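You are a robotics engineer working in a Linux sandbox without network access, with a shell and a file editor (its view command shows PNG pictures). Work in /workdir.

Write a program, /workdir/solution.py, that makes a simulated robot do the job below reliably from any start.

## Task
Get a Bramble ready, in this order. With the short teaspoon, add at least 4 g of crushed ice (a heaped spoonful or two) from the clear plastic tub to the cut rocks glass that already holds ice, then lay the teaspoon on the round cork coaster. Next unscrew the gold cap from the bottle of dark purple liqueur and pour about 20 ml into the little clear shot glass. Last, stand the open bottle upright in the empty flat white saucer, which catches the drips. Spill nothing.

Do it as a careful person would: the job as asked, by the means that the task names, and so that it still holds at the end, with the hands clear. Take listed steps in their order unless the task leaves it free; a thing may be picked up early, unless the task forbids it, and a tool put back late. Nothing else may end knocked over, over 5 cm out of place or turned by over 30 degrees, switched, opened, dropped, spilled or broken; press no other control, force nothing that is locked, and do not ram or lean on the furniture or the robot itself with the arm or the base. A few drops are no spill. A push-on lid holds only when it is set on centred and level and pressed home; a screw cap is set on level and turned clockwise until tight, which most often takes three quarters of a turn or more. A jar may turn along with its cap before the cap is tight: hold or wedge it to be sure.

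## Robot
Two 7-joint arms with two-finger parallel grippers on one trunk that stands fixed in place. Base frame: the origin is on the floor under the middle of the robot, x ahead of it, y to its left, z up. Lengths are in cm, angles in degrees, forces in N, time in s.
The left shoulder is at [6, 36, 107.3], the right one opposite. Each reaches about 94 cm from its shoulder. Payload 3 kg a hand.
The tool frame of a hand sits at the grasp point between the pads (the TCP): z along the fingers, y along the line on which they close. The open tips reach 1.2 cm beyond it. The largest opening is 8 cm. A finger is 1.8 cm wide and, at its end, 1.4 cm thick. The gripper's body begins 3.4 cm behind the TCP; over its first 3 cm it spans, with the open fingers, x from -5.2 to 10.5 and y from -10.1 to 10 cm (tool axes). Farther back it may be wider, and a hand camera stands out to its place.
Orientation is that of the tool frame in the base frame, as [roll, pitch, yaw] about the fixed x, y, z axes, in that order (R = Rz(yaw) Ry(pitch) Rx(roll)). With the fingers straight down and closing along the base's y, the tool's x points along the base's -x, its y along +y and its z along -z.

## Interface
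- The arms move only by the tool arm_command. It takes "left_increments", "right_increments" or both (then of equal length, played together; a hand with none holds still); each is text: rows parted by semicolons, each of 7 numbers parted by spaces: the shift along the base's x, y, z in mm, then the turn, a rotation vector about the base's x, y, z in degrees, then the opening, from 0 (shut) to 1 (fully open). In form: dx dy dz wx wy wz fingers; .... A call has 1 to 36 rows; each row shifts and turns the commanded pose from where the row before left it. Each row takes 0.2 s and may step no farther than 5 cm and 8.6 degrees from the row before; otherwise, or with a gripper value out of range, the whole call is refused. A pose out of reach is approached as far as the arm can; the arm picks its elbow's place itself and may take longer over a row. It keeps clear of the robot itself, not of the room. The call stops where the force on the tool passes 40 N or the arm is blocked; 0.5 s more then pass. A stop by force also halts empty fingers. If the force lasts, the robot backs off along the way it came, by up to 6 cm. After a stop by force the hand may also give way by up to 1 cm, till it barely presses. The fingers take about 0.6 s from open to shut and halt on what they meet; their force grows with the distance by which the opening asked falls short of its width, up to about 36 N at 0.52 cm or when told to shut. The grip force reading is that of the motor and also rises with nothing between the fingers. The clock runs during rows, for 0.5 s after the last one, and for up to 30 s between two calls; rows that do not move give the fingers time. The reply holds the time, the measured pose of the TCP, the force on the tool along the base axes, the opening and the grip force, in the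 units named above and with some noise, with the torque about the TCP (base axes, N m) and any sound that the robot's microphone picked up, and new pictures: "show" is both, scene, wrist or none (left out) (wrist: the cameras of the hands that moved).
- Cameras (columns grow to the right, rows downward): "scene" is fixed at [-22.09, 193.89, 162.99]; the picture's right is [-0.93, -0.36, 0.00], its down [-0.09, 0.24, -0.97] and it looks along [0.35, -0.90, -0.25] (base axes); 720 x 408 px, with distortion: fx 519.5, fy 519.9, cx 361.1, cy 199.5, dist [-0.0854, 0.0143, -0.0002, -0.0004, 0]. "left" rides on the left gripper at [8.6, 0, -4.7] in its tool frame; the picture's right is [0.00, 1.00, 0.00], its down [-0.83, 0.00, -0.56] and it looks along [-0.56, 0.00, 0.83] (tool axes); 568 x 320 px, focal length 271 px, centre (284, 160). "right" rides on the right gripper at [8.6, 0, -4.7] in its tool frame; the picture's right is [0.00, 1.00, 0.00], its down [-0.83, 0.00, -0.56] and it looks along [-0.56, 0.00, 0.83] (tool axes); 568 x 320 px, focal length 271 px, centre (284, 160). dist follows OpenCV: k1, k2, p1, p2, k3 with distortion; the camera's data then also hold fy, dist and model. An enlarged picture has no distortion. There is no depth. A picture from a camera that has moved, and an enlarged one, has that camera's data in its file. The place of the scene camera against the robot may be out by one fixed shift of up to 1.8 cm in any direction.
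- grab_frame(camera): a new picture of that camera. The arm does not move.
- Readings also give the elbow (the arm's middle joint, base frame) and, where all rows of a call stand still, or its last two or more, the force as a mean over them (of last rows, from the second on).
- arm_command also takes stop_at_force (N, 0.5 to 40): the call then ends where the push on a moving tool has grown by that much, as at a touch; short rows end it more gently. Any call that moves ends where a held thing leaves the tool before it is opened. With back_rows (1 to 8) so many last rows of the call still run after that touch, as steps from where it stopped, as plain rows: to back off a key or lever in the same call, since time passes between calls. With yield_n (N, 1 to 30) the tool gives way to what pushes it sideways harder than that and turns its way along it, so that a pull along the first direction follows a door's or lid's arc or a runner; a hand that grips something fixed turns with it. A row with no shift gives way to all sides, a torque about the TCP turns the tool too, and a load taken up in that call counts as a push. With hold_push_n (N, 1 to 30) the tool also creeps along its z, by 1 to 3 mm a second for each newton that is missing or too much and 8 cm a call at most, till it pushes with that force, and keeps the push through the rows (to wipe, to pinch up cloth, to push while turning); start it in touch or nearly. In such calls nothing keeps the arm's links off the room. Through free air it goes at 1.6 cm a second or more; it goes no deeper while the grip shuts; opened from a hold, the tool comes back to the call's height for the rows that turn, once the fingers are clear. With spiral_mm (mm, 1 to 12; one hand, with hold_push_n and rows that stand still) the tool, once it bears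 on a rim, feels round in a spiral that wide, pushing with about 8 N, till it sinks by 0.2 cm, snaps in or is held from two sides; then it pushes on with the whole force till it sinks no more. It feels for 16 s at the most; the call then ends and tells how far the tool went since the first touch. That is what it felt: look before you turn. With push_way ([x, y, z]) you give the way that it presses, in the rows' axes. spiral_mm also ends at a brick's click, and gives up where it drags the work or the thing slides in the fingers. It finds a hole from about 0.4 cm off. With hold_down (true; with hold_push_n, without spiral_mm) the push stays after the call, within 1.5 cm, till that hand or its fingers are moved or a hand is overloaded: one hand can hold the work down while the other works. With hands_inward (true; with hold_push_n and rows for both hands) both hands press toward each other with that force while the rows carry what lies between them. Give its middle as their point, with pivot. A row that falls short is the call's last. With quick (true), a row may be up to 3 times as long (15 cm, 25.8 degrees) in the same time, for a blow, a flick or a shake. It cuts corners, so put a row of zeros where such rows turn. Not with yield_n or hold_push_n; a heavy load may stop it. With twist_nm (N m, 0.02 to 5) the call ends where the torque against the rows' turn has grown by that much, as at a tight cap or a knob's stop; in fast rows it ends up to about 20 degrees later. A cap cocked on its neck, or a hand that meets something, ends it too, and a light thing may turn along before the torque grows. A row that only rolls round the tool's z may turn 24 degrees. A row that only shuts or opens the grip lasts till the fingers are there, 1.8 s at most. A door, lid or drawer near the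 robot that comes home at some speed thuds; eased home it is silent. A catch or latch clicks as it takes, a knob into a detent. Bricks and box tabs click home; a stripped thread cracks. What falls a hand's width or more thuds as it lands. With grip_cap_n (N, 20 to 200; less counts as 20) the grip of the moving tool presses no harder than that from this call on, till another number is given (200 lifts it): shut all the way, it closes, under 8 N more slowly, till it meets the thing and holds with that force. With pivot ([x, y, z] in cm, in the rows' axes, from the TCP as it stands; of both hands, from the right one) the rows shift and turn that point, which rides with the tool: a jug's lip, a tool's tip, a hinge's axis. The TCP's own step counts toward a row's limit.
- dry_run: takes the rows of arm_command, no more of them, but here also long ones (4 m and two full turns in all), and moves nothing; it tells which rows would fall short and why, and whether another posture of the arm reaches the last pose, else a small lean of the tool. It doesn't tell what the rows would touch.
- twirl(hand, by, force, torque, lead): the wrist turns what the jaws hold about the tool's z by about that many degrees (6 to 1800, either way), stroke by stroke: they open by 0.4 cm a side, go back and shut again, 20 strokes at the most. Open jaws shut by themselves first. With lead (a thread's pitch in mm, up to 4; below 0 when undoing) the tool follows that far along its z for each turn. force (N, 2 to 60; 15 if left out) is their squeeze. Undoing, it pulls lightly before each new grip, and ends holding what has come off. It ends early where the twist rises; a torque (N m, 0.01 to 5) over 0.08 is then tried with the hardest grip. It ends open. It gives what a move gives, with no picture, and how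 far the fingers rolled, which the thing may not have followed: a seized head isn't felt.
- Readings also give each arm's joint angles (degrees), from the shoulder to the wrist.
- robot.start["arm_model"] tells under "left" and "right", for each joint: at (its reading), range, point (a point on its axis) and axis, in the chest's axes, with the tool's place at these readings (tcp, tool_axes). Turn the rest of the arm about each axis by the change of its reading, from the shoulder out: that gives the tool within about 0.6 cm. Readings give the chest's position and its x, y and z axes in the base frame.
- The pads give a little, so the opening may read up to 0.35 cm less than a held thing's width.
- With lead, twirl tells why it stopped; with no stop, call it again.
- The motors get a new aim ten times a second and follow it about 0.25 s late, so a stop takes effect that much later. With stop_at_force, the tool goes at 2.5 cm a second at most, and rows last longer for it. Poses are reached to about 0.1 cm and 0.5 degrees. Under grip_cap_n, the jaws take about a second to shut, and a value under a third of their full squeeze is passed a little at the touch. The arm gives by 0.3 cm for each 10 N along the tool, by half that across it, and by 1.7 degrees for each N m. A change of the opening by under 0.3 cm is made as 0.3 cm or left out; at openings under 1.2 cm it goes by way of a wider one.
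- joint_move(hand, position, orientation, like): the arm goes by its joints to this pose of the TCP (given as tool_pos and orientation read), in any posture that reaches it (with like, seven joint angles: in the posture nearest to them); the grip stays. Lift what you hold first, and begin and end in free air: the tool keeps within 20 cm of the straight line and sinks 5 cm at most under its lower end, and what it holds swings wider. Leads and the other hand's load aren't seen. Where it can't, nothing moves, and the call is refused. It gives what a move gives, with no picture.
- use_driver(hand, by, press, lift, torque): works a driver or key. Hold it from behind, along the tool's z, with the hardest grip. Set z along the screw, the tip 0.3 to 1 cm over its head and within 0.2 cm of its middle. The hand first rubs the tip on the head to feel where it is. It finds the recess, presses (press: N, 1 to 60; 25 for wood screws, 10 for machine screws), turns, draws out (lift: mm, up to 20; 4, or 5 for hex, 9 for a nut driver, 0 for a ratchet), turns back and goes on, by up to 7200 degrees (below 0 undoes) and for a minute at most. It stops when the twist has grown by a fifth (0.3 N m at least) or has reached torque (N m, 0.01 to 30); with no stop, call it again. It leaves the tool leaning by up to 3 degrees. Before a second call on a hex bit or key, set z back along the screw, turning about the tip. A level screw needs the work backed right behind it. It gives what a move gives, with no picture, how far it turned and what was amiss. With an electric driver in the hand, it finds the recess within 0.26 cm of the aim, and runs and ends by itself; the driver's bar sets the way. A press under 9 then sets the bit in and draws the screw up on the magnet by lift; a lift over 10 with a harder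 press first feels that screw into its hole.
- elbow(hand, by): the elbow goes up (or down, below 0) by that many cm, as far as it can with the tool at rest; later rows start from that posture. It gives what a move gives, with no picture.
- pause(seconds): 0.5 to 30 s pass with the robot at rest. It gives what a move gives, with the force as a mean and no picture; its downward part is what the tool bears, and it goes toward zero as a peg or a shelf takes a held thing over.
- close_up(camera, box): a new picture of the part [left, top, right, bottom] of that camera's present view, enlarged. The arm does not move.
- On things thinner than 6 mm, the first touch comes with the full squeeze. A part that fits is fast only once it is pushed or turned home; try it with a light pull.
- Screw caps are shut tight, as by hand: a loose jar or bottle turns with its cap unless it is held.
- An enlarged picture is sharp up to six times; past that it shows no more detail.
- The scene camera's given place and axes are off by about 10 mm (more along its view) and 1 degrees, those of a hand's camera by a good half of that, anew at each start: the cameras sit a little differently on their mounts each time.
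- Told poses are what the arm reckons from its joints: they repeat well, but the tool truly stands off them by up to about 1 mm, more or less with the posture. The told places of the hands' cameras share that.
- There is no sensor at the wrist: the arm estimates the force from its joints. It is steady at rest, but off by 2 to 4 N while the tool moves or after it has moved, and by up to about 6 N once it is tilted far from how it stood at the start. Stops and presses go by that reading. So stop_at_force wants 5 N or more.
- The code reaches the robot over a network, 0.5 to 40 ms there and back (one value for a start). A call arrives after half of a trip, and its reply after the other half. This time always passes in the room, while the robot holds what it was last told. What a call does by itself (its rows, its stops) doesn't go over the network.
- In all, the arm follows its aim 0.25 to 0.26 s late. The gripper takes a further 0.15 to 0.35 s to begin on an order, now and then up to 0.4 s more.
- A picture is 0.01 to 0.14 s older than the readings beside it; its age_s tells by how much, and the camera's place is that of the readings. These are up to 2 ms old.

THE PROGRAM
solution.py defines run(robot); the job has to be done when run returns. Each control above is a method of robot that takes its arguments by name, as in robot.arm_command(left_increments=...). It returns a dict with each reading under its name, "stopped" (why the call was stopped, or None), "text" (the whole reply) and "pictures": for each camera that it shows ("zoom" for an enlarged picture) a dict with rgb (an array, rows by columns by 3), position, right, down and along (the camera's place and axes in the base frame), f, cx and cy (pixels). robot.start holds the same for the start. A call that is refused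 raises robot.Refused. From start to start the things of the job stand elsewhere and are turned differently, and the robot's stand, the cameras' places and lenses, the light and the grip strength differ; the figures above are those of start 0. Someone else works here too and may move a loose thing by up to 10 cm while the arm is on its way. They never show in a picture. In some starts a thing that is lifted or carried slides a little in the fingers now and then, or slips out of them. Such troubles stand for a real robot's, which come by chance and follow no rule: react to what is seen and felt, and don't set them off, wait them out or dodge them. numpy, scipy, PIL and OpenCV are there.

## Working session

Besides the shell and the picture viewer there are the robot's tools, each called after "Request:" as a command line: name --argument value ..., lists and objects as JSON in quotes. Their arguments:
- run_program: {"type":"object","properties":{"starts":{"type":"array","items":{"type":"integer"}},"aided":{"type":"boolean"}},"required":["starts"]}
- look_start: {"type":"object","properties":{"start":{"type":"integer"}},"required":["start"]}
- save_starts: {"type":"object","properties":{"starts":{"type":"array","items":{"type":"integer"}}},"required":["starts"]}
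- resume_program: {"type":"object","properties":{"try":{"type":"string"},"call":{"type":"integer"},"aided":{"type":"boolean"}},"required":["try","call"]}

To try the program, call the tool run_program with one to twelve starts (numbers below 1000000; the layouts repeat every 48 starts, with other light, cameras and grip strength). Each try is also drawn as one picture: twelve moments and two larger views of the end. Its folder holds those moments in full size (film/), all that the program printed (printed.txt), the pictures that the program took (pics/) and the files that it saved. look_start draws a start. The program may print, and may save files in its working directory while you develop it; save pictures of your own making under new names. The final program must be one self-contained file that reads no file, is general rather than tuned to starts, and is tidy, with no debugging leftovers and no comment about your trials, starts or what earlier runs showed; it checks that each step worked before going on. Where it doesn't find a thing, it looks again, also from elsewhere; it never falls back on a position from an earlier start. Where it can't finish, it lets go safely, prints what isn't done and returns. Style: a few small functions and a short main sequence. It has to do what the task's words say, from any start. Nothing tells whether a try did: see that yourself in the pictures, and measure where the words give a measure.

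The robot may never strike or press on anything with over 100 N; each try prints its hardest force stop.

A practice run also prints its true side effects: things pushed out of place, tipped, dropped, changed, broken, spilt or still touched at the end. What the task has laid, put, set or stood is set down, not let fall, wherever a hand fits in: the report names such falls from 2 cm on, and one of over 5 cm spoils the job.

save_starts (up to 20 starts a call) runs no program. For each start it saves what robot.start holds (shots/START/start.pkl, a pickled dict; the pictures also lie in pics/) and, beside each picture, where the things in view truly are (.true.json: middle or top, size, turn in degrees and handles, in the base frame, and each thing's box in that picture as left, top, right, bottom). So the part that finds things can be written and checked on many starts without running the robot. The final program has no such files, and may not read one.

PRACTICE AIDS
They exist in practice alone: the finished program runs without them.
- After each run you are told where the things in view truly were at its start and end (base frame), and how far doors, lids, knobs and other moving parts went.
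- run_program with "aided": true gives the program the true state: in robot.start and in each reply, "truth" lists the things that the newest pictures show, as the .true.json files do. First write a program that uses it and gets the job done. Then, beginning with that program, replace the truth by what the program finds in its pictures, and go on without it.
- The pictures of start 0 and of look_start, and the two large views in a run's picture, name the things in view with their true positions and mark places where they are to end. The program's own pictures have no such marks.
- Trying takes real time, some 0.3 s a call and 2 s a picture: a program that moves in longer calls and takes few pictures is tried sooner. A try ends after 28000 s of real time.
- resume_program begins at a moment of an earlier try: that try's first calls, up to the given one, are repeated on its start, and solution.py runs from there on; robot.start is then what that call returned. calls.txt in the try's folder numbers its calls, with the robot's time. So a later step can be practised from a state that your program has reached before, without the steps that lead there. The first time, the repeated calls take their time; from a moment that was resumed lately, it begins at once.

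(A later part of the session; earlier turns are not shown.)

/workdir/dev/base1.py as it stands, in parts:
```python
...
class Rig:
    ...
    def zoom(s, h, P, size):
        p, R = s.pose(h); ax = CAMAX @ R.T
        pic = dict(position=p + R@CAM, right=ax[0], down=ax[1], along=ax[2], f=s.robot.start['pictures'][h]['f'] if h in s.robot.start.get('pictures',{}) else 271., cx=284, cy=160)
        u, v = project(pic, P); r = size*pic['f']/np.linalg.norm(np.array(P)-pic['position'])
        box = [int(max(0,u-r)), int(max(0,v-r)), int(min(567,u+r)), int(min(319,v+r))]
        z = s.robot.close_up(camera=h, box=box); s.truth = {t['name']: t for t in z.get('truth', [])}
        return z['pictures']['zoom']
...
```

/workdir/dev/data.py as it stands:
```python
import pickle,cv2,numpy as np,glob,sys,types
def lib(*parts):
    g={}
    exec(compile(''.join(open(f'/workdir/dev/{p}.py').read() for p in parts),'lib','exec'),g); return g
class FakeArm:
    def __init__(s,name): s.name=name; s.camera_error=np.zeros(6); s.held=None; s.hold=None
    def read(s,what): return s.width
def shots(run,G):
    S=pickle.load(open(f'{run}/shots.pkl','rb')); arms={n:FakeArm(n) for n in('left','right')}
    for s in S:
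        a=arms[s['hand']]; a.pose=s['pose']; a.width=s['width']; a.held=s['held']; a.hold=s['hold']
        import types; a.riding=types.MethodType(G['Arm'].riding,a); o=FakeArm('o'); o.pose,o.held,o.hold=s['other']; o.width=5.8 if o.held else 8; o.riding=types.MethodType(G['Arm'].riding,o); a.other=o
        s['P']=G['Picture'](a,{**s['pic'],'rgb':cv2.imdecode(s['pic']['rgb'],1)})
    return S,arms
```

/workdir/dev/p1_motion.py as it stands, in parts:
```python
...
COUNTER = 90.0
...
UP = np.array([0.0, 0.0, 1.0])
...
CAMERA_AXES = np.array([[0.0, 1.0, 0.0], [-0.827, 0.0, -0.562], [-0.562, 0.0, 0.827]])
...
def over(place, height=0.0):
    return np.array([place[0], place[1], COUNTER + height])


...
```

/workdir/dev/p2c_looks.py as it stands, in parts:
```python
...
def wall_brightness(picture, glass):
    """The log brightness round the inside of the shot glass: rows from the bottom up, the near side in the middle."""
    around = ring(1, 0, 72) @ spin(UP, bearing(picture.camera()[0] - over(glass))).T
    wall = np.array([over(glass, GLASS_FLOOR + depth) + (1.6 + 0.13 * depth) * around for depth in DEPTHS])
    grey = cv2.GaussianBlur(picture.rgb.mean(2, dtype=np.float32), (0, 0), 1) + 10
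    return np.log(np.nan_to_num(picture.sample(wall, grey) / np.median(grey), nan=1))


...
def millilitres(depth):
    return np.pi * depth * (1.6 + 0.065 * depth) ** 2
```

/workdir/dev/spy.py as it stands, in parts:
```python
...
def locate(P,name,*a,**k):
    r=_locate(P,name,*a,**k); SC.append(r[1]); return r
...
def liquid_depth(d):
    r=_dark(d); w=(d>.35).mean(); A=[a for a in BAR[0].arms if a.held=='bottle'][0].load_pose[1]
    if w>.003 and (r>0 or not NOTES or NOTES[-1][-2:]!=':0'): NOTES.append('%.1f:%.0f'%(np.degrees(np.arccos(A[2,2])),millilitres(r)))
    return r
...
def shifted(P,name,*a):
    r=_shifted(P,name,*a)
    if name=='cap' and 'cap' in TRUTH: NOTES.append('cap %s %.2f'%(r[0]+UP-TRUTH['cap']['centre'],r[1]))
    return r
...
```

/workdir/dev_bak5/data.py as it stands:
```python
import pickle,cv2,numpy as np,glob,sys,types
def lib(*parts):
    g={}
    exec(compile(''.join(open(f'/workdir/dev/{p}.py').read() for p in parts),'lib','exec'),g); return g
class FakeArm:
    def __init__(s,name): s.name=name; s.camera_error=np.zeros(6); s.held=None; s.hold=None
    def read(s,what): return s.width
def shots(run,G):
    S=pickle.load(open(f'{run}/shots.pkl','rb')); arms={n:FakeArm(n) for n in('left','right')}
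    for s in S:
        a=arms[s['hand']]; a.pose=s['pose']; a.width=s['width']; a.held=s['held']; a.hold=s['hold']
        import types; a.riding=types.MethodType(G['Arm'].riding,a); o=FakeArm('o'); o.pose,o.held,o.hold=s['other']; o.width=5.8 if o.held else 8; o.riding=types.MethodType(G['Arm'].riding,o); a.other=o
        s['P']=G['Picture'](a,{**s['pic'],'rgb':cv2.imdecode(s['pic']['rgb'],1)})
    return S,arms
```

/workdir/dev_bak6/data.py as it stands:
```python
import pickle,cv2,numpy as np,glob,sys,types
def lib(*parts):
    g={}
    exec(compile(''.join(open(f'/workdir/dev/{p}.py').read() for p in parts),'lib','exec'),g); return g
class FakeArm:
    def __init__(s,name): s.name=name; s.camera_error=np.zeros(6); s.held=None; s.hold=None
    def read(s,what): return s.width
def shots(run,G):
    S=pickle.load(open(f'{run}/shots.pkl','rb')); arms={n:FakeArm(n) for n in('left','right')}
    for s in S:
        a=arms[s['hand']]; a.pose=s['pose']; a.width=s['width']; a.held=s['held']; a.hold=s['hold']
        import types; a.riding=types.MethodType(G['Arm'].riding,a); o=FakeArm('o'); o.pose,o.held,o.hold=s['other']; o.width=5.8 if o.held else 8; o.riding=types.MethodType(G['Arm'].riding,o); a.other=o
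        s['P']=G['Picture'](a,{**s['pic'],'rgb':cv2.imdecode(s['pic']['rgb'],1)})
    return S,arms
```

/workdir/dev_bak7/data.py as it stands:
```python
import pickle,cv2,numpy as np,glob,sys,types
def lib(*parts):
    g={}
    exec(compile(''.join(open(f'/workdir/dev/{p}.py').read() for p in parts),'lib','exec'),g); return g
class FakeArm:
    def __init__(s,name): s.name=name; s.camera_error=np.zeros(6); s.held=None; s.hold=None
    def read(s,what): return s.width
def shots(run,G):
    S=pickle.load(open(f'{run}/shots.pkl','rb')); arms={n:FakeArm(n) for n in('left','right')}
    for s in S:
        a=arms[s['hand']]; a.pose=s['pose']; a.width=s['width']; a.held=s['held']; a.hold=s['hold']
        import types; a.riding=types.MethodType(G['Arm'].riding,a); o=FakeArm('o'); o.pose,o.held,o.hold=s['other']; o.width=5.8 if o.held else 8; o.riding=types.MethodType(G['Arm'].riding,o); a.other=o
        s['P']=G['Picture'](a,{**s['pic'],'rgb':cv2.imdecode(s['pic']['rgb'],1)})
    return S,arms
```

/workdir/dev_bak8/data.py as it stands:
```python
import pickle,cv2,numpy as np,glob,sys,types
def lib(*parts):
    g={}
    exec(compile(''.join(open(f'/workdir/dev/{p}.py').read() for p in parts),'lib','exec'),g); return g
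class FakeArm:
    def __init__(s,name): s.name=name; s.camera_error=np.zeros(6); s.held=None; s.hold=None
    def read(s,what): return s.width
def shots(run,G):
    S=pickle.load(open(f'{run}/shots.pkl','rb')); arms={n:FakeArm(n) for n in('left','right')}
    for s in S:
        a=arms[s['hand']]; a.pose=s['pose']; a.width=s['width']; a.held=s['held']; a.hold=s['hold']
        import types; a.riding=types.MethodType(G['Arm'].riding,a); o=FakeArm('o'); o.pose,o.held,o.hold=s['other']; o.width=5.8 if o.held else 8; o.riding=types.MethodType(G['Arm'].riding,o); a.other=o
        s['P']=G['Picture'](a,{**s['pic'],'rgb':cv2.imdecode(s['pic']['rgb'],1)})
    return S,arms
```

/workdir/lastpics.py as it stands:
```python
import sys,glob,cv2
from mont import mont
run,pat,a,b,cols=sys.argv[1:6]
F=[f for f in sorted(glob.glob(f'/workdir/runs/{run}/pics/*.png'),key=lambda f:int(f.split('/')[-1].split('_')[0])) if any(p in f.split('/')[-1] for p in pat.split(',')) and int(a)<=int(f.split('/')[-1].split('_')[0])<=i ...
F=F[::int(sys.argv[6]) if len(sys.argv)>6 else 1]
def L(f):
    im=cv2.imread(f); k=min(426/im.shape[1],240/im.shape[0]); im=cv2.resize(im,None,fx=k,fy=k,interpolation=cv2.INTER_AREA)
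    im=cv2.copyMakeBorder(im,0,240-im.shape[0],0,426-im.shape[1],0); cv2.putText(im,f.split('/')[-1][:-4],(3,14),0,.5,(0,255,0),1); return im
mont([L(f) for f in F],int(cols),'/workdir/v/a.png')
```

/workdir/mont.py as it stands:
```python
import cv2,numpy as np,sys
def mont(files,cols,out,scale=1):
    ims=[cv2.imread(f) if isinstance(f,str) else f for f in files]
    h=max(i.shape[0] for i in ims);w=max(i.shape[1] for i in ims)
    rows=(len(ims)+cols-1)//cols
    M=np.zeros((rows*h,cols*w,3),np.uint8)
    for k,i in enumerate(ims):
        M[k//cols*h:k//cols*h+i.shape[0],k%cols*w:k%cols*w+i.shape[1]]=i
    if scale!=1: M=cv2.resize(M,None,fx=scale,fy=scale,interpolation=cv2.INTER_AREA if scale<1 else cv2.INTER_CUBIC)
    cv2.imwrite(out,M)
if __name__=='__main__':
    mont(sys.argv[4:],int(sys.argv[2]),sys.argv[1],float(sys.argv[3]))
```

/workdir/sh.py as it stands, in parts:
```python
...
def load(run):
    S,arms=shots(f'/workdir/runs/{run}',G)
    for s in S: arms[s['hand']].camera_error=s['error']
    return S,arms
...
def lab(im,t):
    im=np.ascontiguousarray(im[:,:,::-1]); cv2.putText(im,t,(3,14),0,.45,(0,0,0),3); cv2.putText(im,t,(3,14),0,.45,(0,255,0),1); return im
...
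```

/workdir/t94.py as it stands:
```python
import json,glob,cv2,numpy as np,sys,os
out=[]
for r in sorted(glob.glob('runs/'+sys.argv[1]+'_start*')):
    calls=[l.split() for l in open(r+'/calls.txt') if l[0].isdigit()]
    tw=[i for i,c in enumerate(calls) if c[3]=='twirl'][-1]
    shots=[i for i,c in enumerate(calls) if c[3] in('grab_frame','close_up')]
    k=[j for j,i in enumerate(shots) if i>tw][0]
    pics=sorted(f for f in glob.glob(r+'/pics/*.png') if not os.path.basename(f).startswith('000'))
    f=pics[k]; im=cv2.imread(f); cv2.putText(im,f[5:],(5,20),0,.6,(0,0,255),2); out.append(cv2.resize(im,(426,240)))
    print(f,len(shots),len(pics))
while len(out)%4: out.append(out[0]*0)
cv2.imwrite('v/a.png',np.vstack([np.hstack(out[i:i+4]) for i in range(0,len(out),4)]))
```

View /workdir/v/a.png

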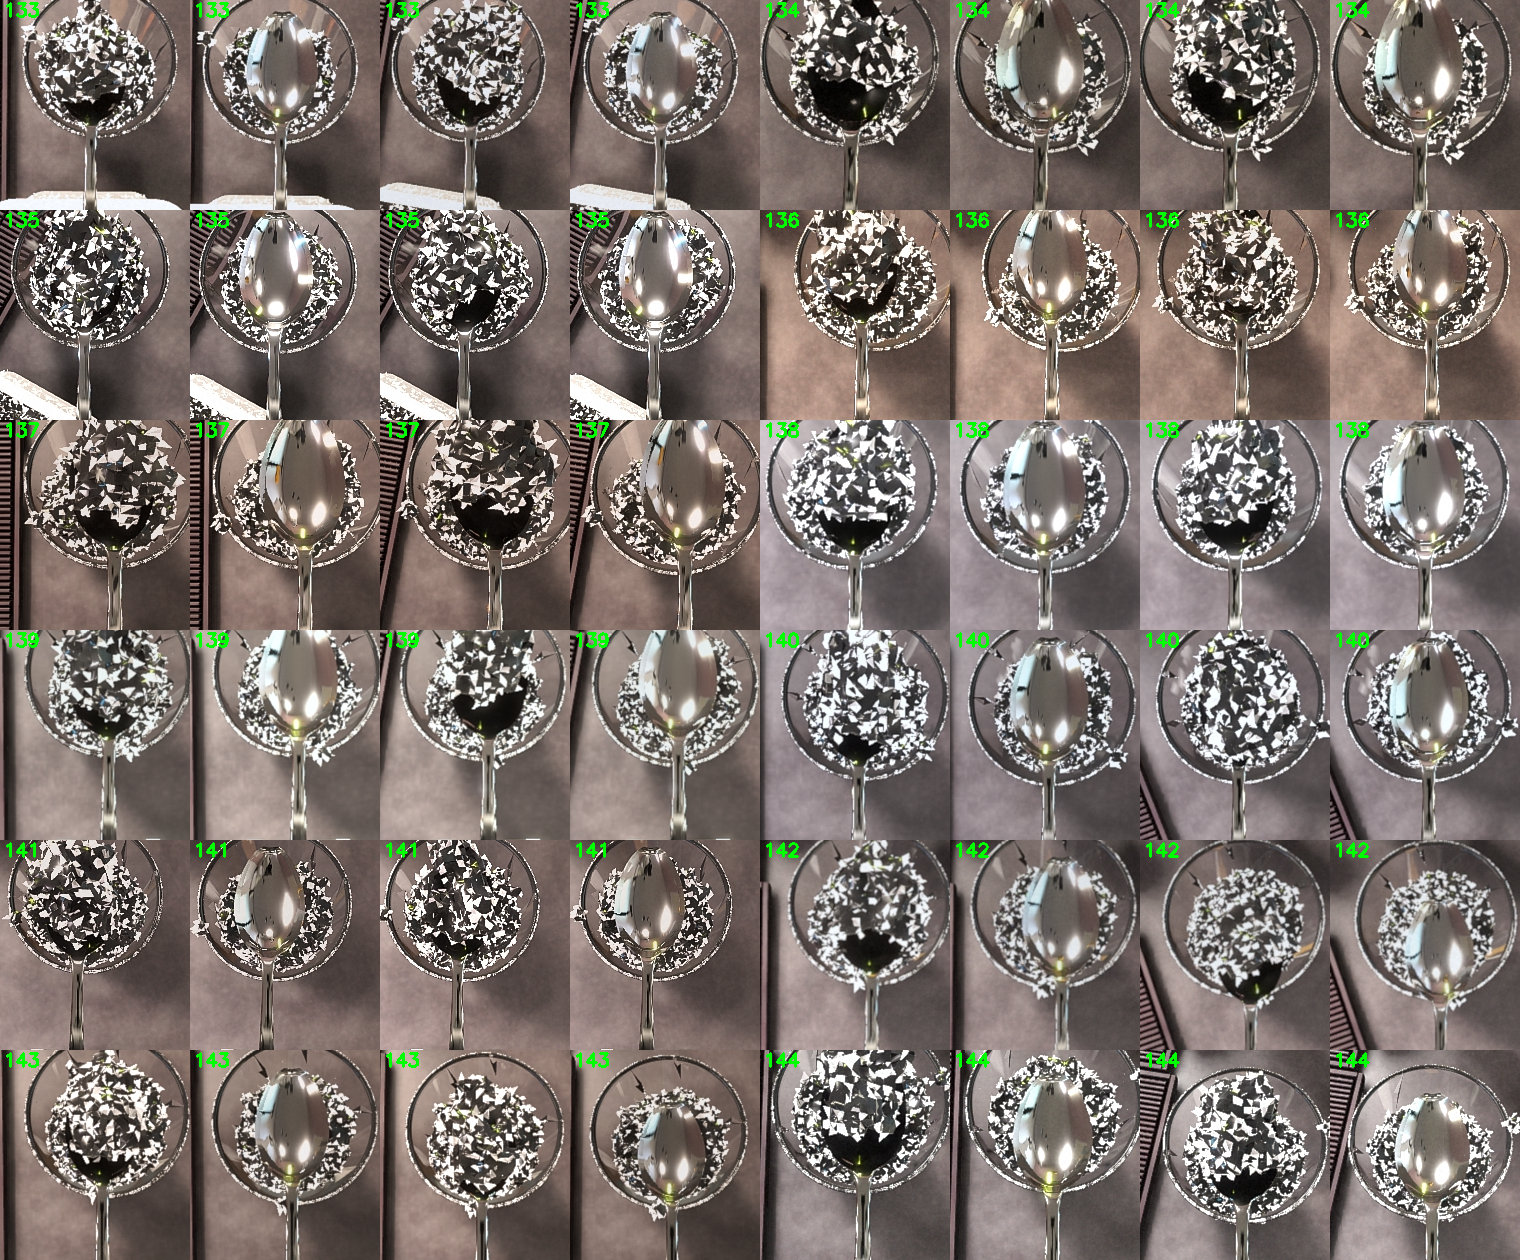

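```bash
cd /workdir; grep -a -B3 -A3 "right hand): the held thing\|bottle has slipped" runs/019_start8/printed.txt runs/035_start8/printed.txt runs/046_start88/printed.txt runs/047_start108/printed.txt | cut -c1-220; awk '{print $1,$2,$4}' runs/063_start139/calls.txt | grep -v dry_run | awk '$1>60 && $1<300' | grep -n "twirl\|pause\|grab" | tr '\n' ';'; python3 t94.py 063 >/dev/null
```

```text
runs/019_start8/printed.txt-= survey 0-57 cpu 23 roc 0.4 coa 0.2 bot 0.1 sho 0.1 sau 0.1 tub 0.4 tea 0.4 board 85
runs/019_start8/printed.txt-  ** MOVED teaspoon [ 46.9 -29.2  90.7] -> [ 52.1 -26.8  90.7] yaw -168.0 -169.0 tilt 17 t 73.0 75.8
runs/019_start8/printed.txt-  ** MOVED teaspoon [ 52.1 -26.8  90.7] -> [ 55.9 -25.1  90.7] yaw -169.0 -168.0 tilt 18 t 75.8 78.8
runs/019_start8/printed.txt:  stop: arm_command stopped in row 5 (right hand): the held thing left the tool; the commanded pose is now the measured one t 101.7 ['add_ice', 'take_spoon', 'follow']
runs/019_start8/printed.txt:Setback: the right arm did not get there: stopped in row 5 (right hand): the held thing left the tool; the commanded pose is now the measured one.
runs/019_start8/printed.txt-= add_ice 57-235 cpu 31 ice 2.6-6.4 ice 2.8-6.6 1.18 0.28 1.22 0.29
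runs/019_start8/printed.txt-  refit empty bowl True off [-0.9  0.1 -0.2] 5 -> [ 0. -0. -0.] 1 w 0.56 shot 37
runs/019_start8/printed.txt-= uncap 258-322 cpu 2 cap [-0.1  0.2  0. ] 0.87
--
runs/035_start8/printed.txt-= survey 0-70 cpu 33 roc 0.2 coa 0.1 bot 0.1 sho 0.0 sau 0.1 tub 0.3 tea 0.3 board 85
runs/035_start8/printed.txt-  sight teaspoon right True miss 1.2/3 ['0.54', '0.43'] shot 14 t 89.5
runs/035_start8/printed.txt-  sight teaspoon right True miss 1.6/1 ['0.57', '0.38'] shot 15 t 101.0
runs/035_start8/printed.txt:  stop: arm_command stopped in row 7 (right hand): the held thing left the tool; the commanded pose is now the measured one t 167.2 ['add_ice', 'take_spoon', 'follow']
runs/035_start8/printed.txt:Setback: the right arm did not get there: stopped in row 7 (right hand): the held thing left the tool; the commanded pose is now the measured one.
runs/035_start8/printed.txt-= add_ice 70-296 cpu 44 ice 2.6-6.4 ice 2.8-6.6 0.92 0.14 0.93 0.14
runs/035_start8/printed.txt-= uncap 320-383 cpu 3 cap [-0.1  0.1 -0. ] 0.89
runs/035_start8/printed.txt-Setback: the left arm has no clear way.
--
runs/046_start88/printed.txt:Setback: the right arm did not get there: stopped in row 6 (right hand): the held thing left the tool; the commanded pose is now the measured one.
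runs/046_start88/printed.txt-Done: the ice is in, and 25 ml are poured.
--
runs/047_start108/printed.txt:Setback: the right arm did not get there: stopped in row 6 (right hand): the held thing left the tool; the commanded pose is now the measured one.
runs/047_start108/printed.txt-Done: the ice is in, and 19 ml are poured.
3:63 82.6 grab_frame;15:79 101.5 grab_frame;25:94 115.2 grab_frame;33:104 127.2 grab_frame;35:106 130.3 grab_frame;41:112 141.3 grab_frame;46:118 149.3 grab_frame;50:124 159.8 grab_frame;52:126 161.8 grab_frame;57:132 174.7 grab_frame;58:133 175.1 grab_frame;60:135 181.2 pause;62:137 184.3 grab_frame;64:140 185.6 grab_frame;68:146 191.4 grab_frame;70:148 193.2 grab_frame;75:154 207.2 grab_frame;76:155 207.5 grab_frame;78:157 213.8 pause;80:159 217.1 grab_frame;82:162 218.5 grab_frame;86:168 225.4 grab_frame;88:170 227.0 grab_frame;94:176 237.1 grab_frame;95:177 237.9 grab_frame;104:190 249.9 grab_frame;106:192 251.1 grab_frame;108:194 252.2 grab_frame;118:206 277.0 grab_frame;120:208 279.4 grab_frame;123:211 308.0 twirl;137:226 334.0 grab_frame;143:235 347.7 grab_frame;150:246 369.5 grab_frame;
```

View /workdir/v/a.png

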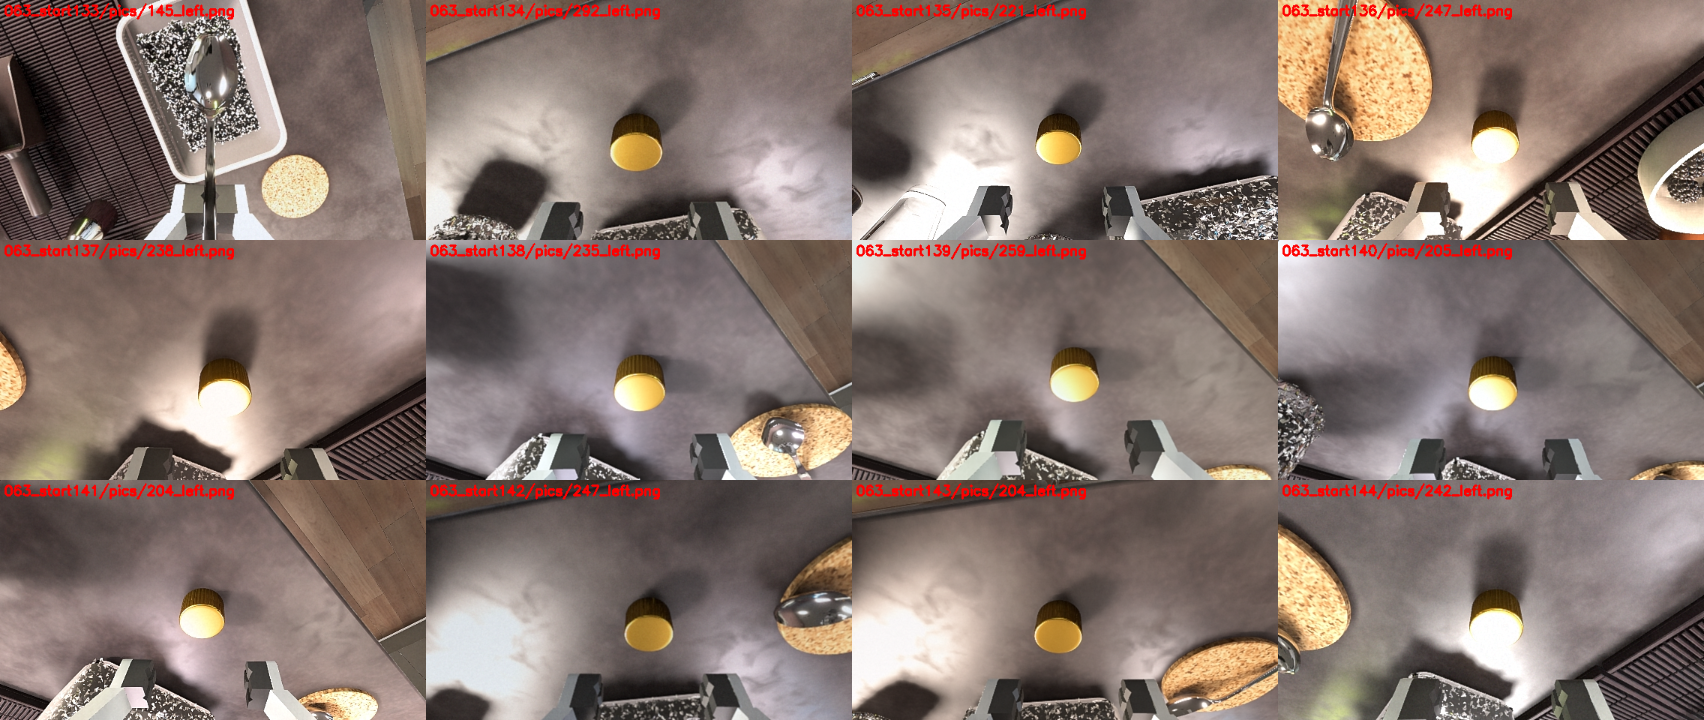

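```bash
cd /workdir; python3 lastpics.py 063_start139 left 60 135 4; cp v/a.png v/b.png; for r in 046_start88 047_start108; do ls runs/$r/pics | grep png | sort -n | tr '\n' ' ' | sed 's/.png//g' | cut -c1-700; echo; done; ls runs/063_start141/pics | grep "png" | sort -n | tr '\n' ' ' | sed 's/.png//g' | tail -c 1200
```

```text
000_left 000_right 000_scene 001_left 002_right 007_left 011_left 016_left 024_right 028_right 033_right 041_left 051_left 052_zoom 055_zoom 063_left 065_left 073_left 080_left 087_left 090_left 098_left 099_left 104_left 107_left 114_left 116_left 124_left 125_left 130_left 133_left 140_left 142_left 149_left 150_left 165_right 167_right 169_right 188_right 203_right 205_right 207_right 221_left 223_left 237_left 256_left 257_zoom 267_zoom 269_zoom 270_zoom 272_zoom 274_zoom 276_zoom 278_zoom 280_zoom 282_zoom 285_zoom 287_zoom 289_zoom 291_zoom 293_zoom 295_zoom 297_zoom 299_zoom 301_zoom 303_zoom 305_zoom 307_zoom 309_zoom 311_zoom 313_zoom 315_zoom 317_zoom 319_zoom 321_zoom 323_zoom 325

000_left 000_right 000_scene 001_left 002_right 007_left 011_left 016_left 024_right 028_right 033_right 041_left 051_left 052_zoom 055_zoom 063_left 065_left 075_left 100_left 102_left 109_left 116_left 123_left 125_left 132_left 133_left 138_left 141_left 148_left 150_left 157_left 158_left 163_left 166_left 173_left 179_left 181_left 188_left 189_left 203_right 205_right 207_right 226_right 241_right 243_right 245_right 258_left 260_left 276_left 285_left 297_left 298_zoom 308_zoom 310_zoom 311_zoom 313_zoom 315_zoom 317_zoom 319_zoom 321_zoom 323_zoom 325_zoom 327_zoom 329_zoom 331_zoom 333_zoom 335_zoom 337_zoom 339_zoom 341_zoom 343_zoom 345_zoom 347_zoom 349_zoom 351_zoom 354_zoom 356

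ight 007_left 011_left 016_left 024_right 028_right 033_right 041_left 051_left 052_zoom 055_zoom 063_left 065_left 073_left 080_left 087_left 089_left 097_left 098_left 103_left 106_left 114_left 116_left 123_left 124_left 129_left 132_left 139_left 141_left 149_left 150_left 164_right 166_right 168_right 182_left 184_left 204_left 214_left 231_left 232_zoom 240_zoom 242_zoom 243_zoom 245_zoom 247_zoom 249_zoom 251_zoom 253_zoom 255_zoom 257_zoom 259_zoom 261_zoom 263_zoom 265_zoom 267_zoom 269_zoom 271_zoom 274_zoom 276_zoom 278_zoom 280_zoom 282_zoom 284_zoom 286_zoom 288_zoom 290_zoom 292_zoom 294_zoom 296_zoom 298_zoom 300_zoom 302_zoom 304_zoom 306_zoom 308_zoom 311_zoom 313_zoom 316_zoom 318_zoom 320_zoom 322_zoom 324_zoom 326_zoom 328_zoom 330_zoom 332_zoom 334_zoom 336_zoom 355_left 372_left 373_zoom 380_zoom 382_zoom 383_zoom 386_zoom 388_zoom 390_zoom 392_zoom 394_zoom 396_zoom 398_zoom 400_zoom 402_zoom 404_zoom 406_zoom 408_zoom 410_zoom 412_zoom 414_zoom 416_zoom 418_zoom 420_zoom 422_zoom 424_zoom 426_zoom 428_zoom 430_zoom 432_zoom 434_zoom 437_zoom 439_zoom 441_zoom 443_zoom 445_zoom 447_zoom 449_zoom 451_zoom 453_zoom 455_zoom 458_zoom 472_left 477_right 478_left 
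```

View /workdir/v/b.png

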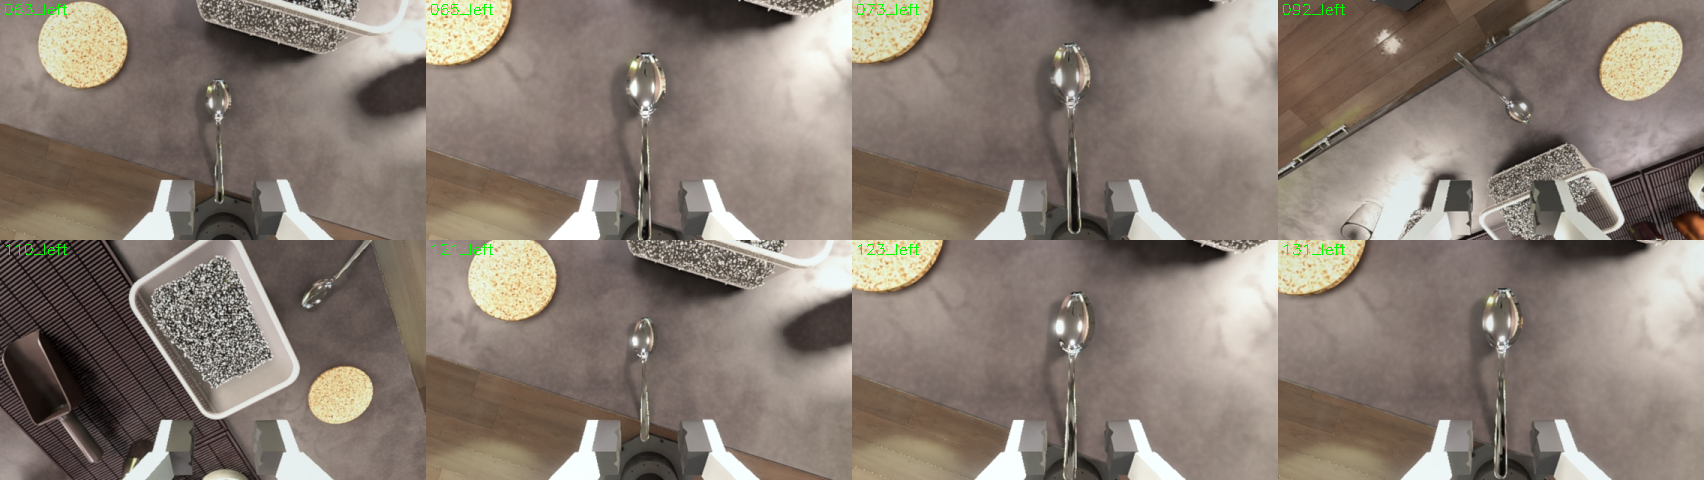

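```bash
cd /workdir; cat > t98.py <<'E'
"""fit of the shot glass in the first close-up of each pour, as trickle finds it"""
import json,glob,copy,sys,re
from sh import *
S,arms=load('044_start75'); P0=S[-1]['P']
for a in arms.values(): a.camera_error=np.zeros(6)
def pic(f):
    d=json.load(open(f[:-4]+'.json'))
    P=copy.copy(P0); P.rgb=cv2.imread(f)[:,:,::-1].copy(); P.focal=d['f']; P.middle=np.array([d['cx'],d['cy']])
    P.told=np.array(d['position']),np.array([d['right'],d['down'],d['along']]); P.tool=P.told[1].T@CAMERA_AXES; P.in_front=np.zeros((0,4)); return P
num=lambda f:int(f.split('/')[-1].split('_')[0])
ims=[]
for r in sys.argv[1:]:
    F=sorted(glob.glob(f'/workdir/runs/{r}/pics/*zoom.png'),key=num)[2:]
    groups=[]
    for f in F:
        if groups and num(f)-num(groups[-1][-1])<=3: groups[-1].append(f)
        else: groups.append([f])
    for g in [g for g in groups if len(g)>3]:
        P=[pic(f) for f in g]; p=P[1]
        ray=np.array([(p.rgb.shape[1]/2-p.middle[0])/p.focal,(p.rgb.shape[0]/2-p.middle[1])/p.focal,1])@p.told[1]
        c=p.told[0]+ray*(95-p.told[0][2])/ray[2]
        pos,sc=shifted([p],'shot glass',over(c),np.eye(3),(2,2,.6),.2)
        dz=pos[2]-COUNTER
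        for q in P: q.told=(q.told[0]-dz*UP,q.told[1])
        bg=wall_brightness(P[1],pos)
        print(r,num(g[0]),len(g),'fit %.2f dz %.2f'%(sc,dz), 'last fit %.2f'%locate([P[-1]],'shot glass',(*pos[:2],0),(.6,.6))[1])
        if len(sys.argv)<4:
            print('  ',[round(millilitres(liquid_depth(bg-wall_brightness(q,pos))),1) for q in P[1:]])
            print('  ',[round(float(np.mean(bg-wall_brightness(q,pos)>.35)),2) for q in P[1:]])
        for q in (P[1],P[-1]): ims.append(lab(cv2.resize(q.rgb,(280,280))[::-1,::-1].copy(),r[-3:]))
mont(ims,6,'/workdir/v/a.png')
E
python3 t98.py 063_start133 063_start141 2>&1 | sed 's/np.float64//g'
```

```text
063_start133 685 93 fit 0.31 dz 0.09 last fit 0.24
   [0.0, 0.0, 0.0, 0.0, 0.0, 0.0, 0.0, 0.0, 0.0, 0.0, 0.0, 0.0, 0.0, 0.0, 0.0, 0.0, 0.0, 0.0, 0.0, 0.0, 0.0, 0.0, 0.0, 0.0, 0.0, 0.0, 0.0, 0.0, 0.0, 0.0, 0.0, 0.0, 0.0, 0.0, 0.0, 0.0, 0.0, 0.0, 0.0, 0.0, 0.0, 0.0, 0.0, 0.0, 0.0, 0.0, 0.0, 0.0, 0.0, 0.0, 0.0, 0.0, 0.0, 0.0, 0.0, 0.0, 0.0, 0.0, 0.0, 0.0, 0.0, 0.0, 0.0, 0.0, 0.0, 0.0, 0.0, 0.0, 0.0, 0.0, 0.0, 0.0, 0.0, 0.0, 0.0, 0.0, 0.0, 0.0, 0.0, 0.0, 0.0, 0.0, 0.0, 0.0, 0.0, 0.0, 0.0, 0.0, 0.0, 0.0, 0.0, 0.0]
   [0.0, 0.0, 0.0, 0.0, 0.0, 0.0, 0.0, 0.0, 0.0, 0.0, 0.0, 0.0, 0.0, 0.0, 0.0, 0.0, 0.0, 0.0, 0.0, 0.0, 0.0, 0.0, 0.0, 0.0, 0.0, 0.0, 0.0, 0.0, 0.0, 0.0, 0.0, 0.0, 0.0, 0.0, 0.02, 0.01, 0.0, 0.0, 0.0, 0.0, 0.0, 0.0, 0.0, 0.0, 0.0, 0.0, 0.0, 0.0, 0.01, 0.01, 0.0, 0.0, 0.0, 0.01, 0.01, 0.01, 0.01, 0.01, 0.01, 0.01, 0.01, 0.01, 0.0, 0.0, 0.01, 0.01, 0.01, 0.01, 0.01, 0.01, 0.01, 0.01, 0.01, 0.01, 0.01, 0.01, 0.01, 0.0, 0.01, 0.0, 0.0, 0.0, 0.0, 0.0, 0.0, 0.0, 0.0, 0.0, 0.0, 0.0, 0.0, 0.01]
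063_start141 240 48 fit 0.67 dz -0.47 last fit 0.65
   [0.0, 0.0, 0.0, 0.0, 0.0, 0.0, 0.0, 0.0, 0.0, 0.0, 0.0, 0.0, 0.0, 0.0, 0.0, 0.0, 0.0, 0.0, 0.0, 0.0, 0.0, 0.0, 0.0, 0.0, 0.0, (5.1), (2.6), (2.3), (4.7), (7.6), (8.7), (11.4), (13.8), (16.3), (17.5), (17.5), (17.5), (17.5), (17.5), (17.5), (17.5), (17.5), (17.5), (17.5), (17.5), (17.5), (17.5)]
   [0.0, 0.0, 0.0, 0.0, 0.0, 0.0, 0.0, 0.0, 0.0, 0.0, 0.0, 0.0, 0.0, 0.0, 0.0, 0.0, 0.0, 0.0, 0.0, 0.0, 0.0, 0.0, 0.0, 0.0, 0.01, 0.03, 0.1, 0.13, 0.24, 0.31, 0.38, 0.41, 0.47, 0.54, 0.51, 0.52, 0.52, 0.52, 0.52, 0.51, 0.52, 0.52, 0.52, 0.52, 0.52, 0.52, 0.52]
063_start141 380 39 fit 0.70 dz -0.33 last fit 0.68
   [0.0, 0.0, 0.0, 0.0, 0.0, 0.0, 0.0, 0.0, 0.0, 0.0, 0.0, 0.0, 0.0, 0.0, 0.0, 0.0, 0.0, 0.0, 0.0, 0.0, 0.0, 0.0, 0.0, 0.0, 0.0, 0.0, 0.0, 0.0, 0.0, 0.0, 0.0, 0.0, 0.0, 0.0, 0.0, 0.0, (20.6), (22.3)]
   [0.0, 0.0, 0.0, 0.0, 0.0, 0.0, 0.0, 0.0, 0.0, 0.0, 0.0, 0.0, 0.0, 0.0, 0.0, 0.0, 0.0, 0.0, 0.0, 0.0, 0.0, 0.0, 0.0, 0.0, 0.0, 0.0, 0.0, 0.0, 0.0, 0.0, 0.0, 0.0, 0.0, 0.0, 0.0, 0.01, 0.2, 0.26]
```

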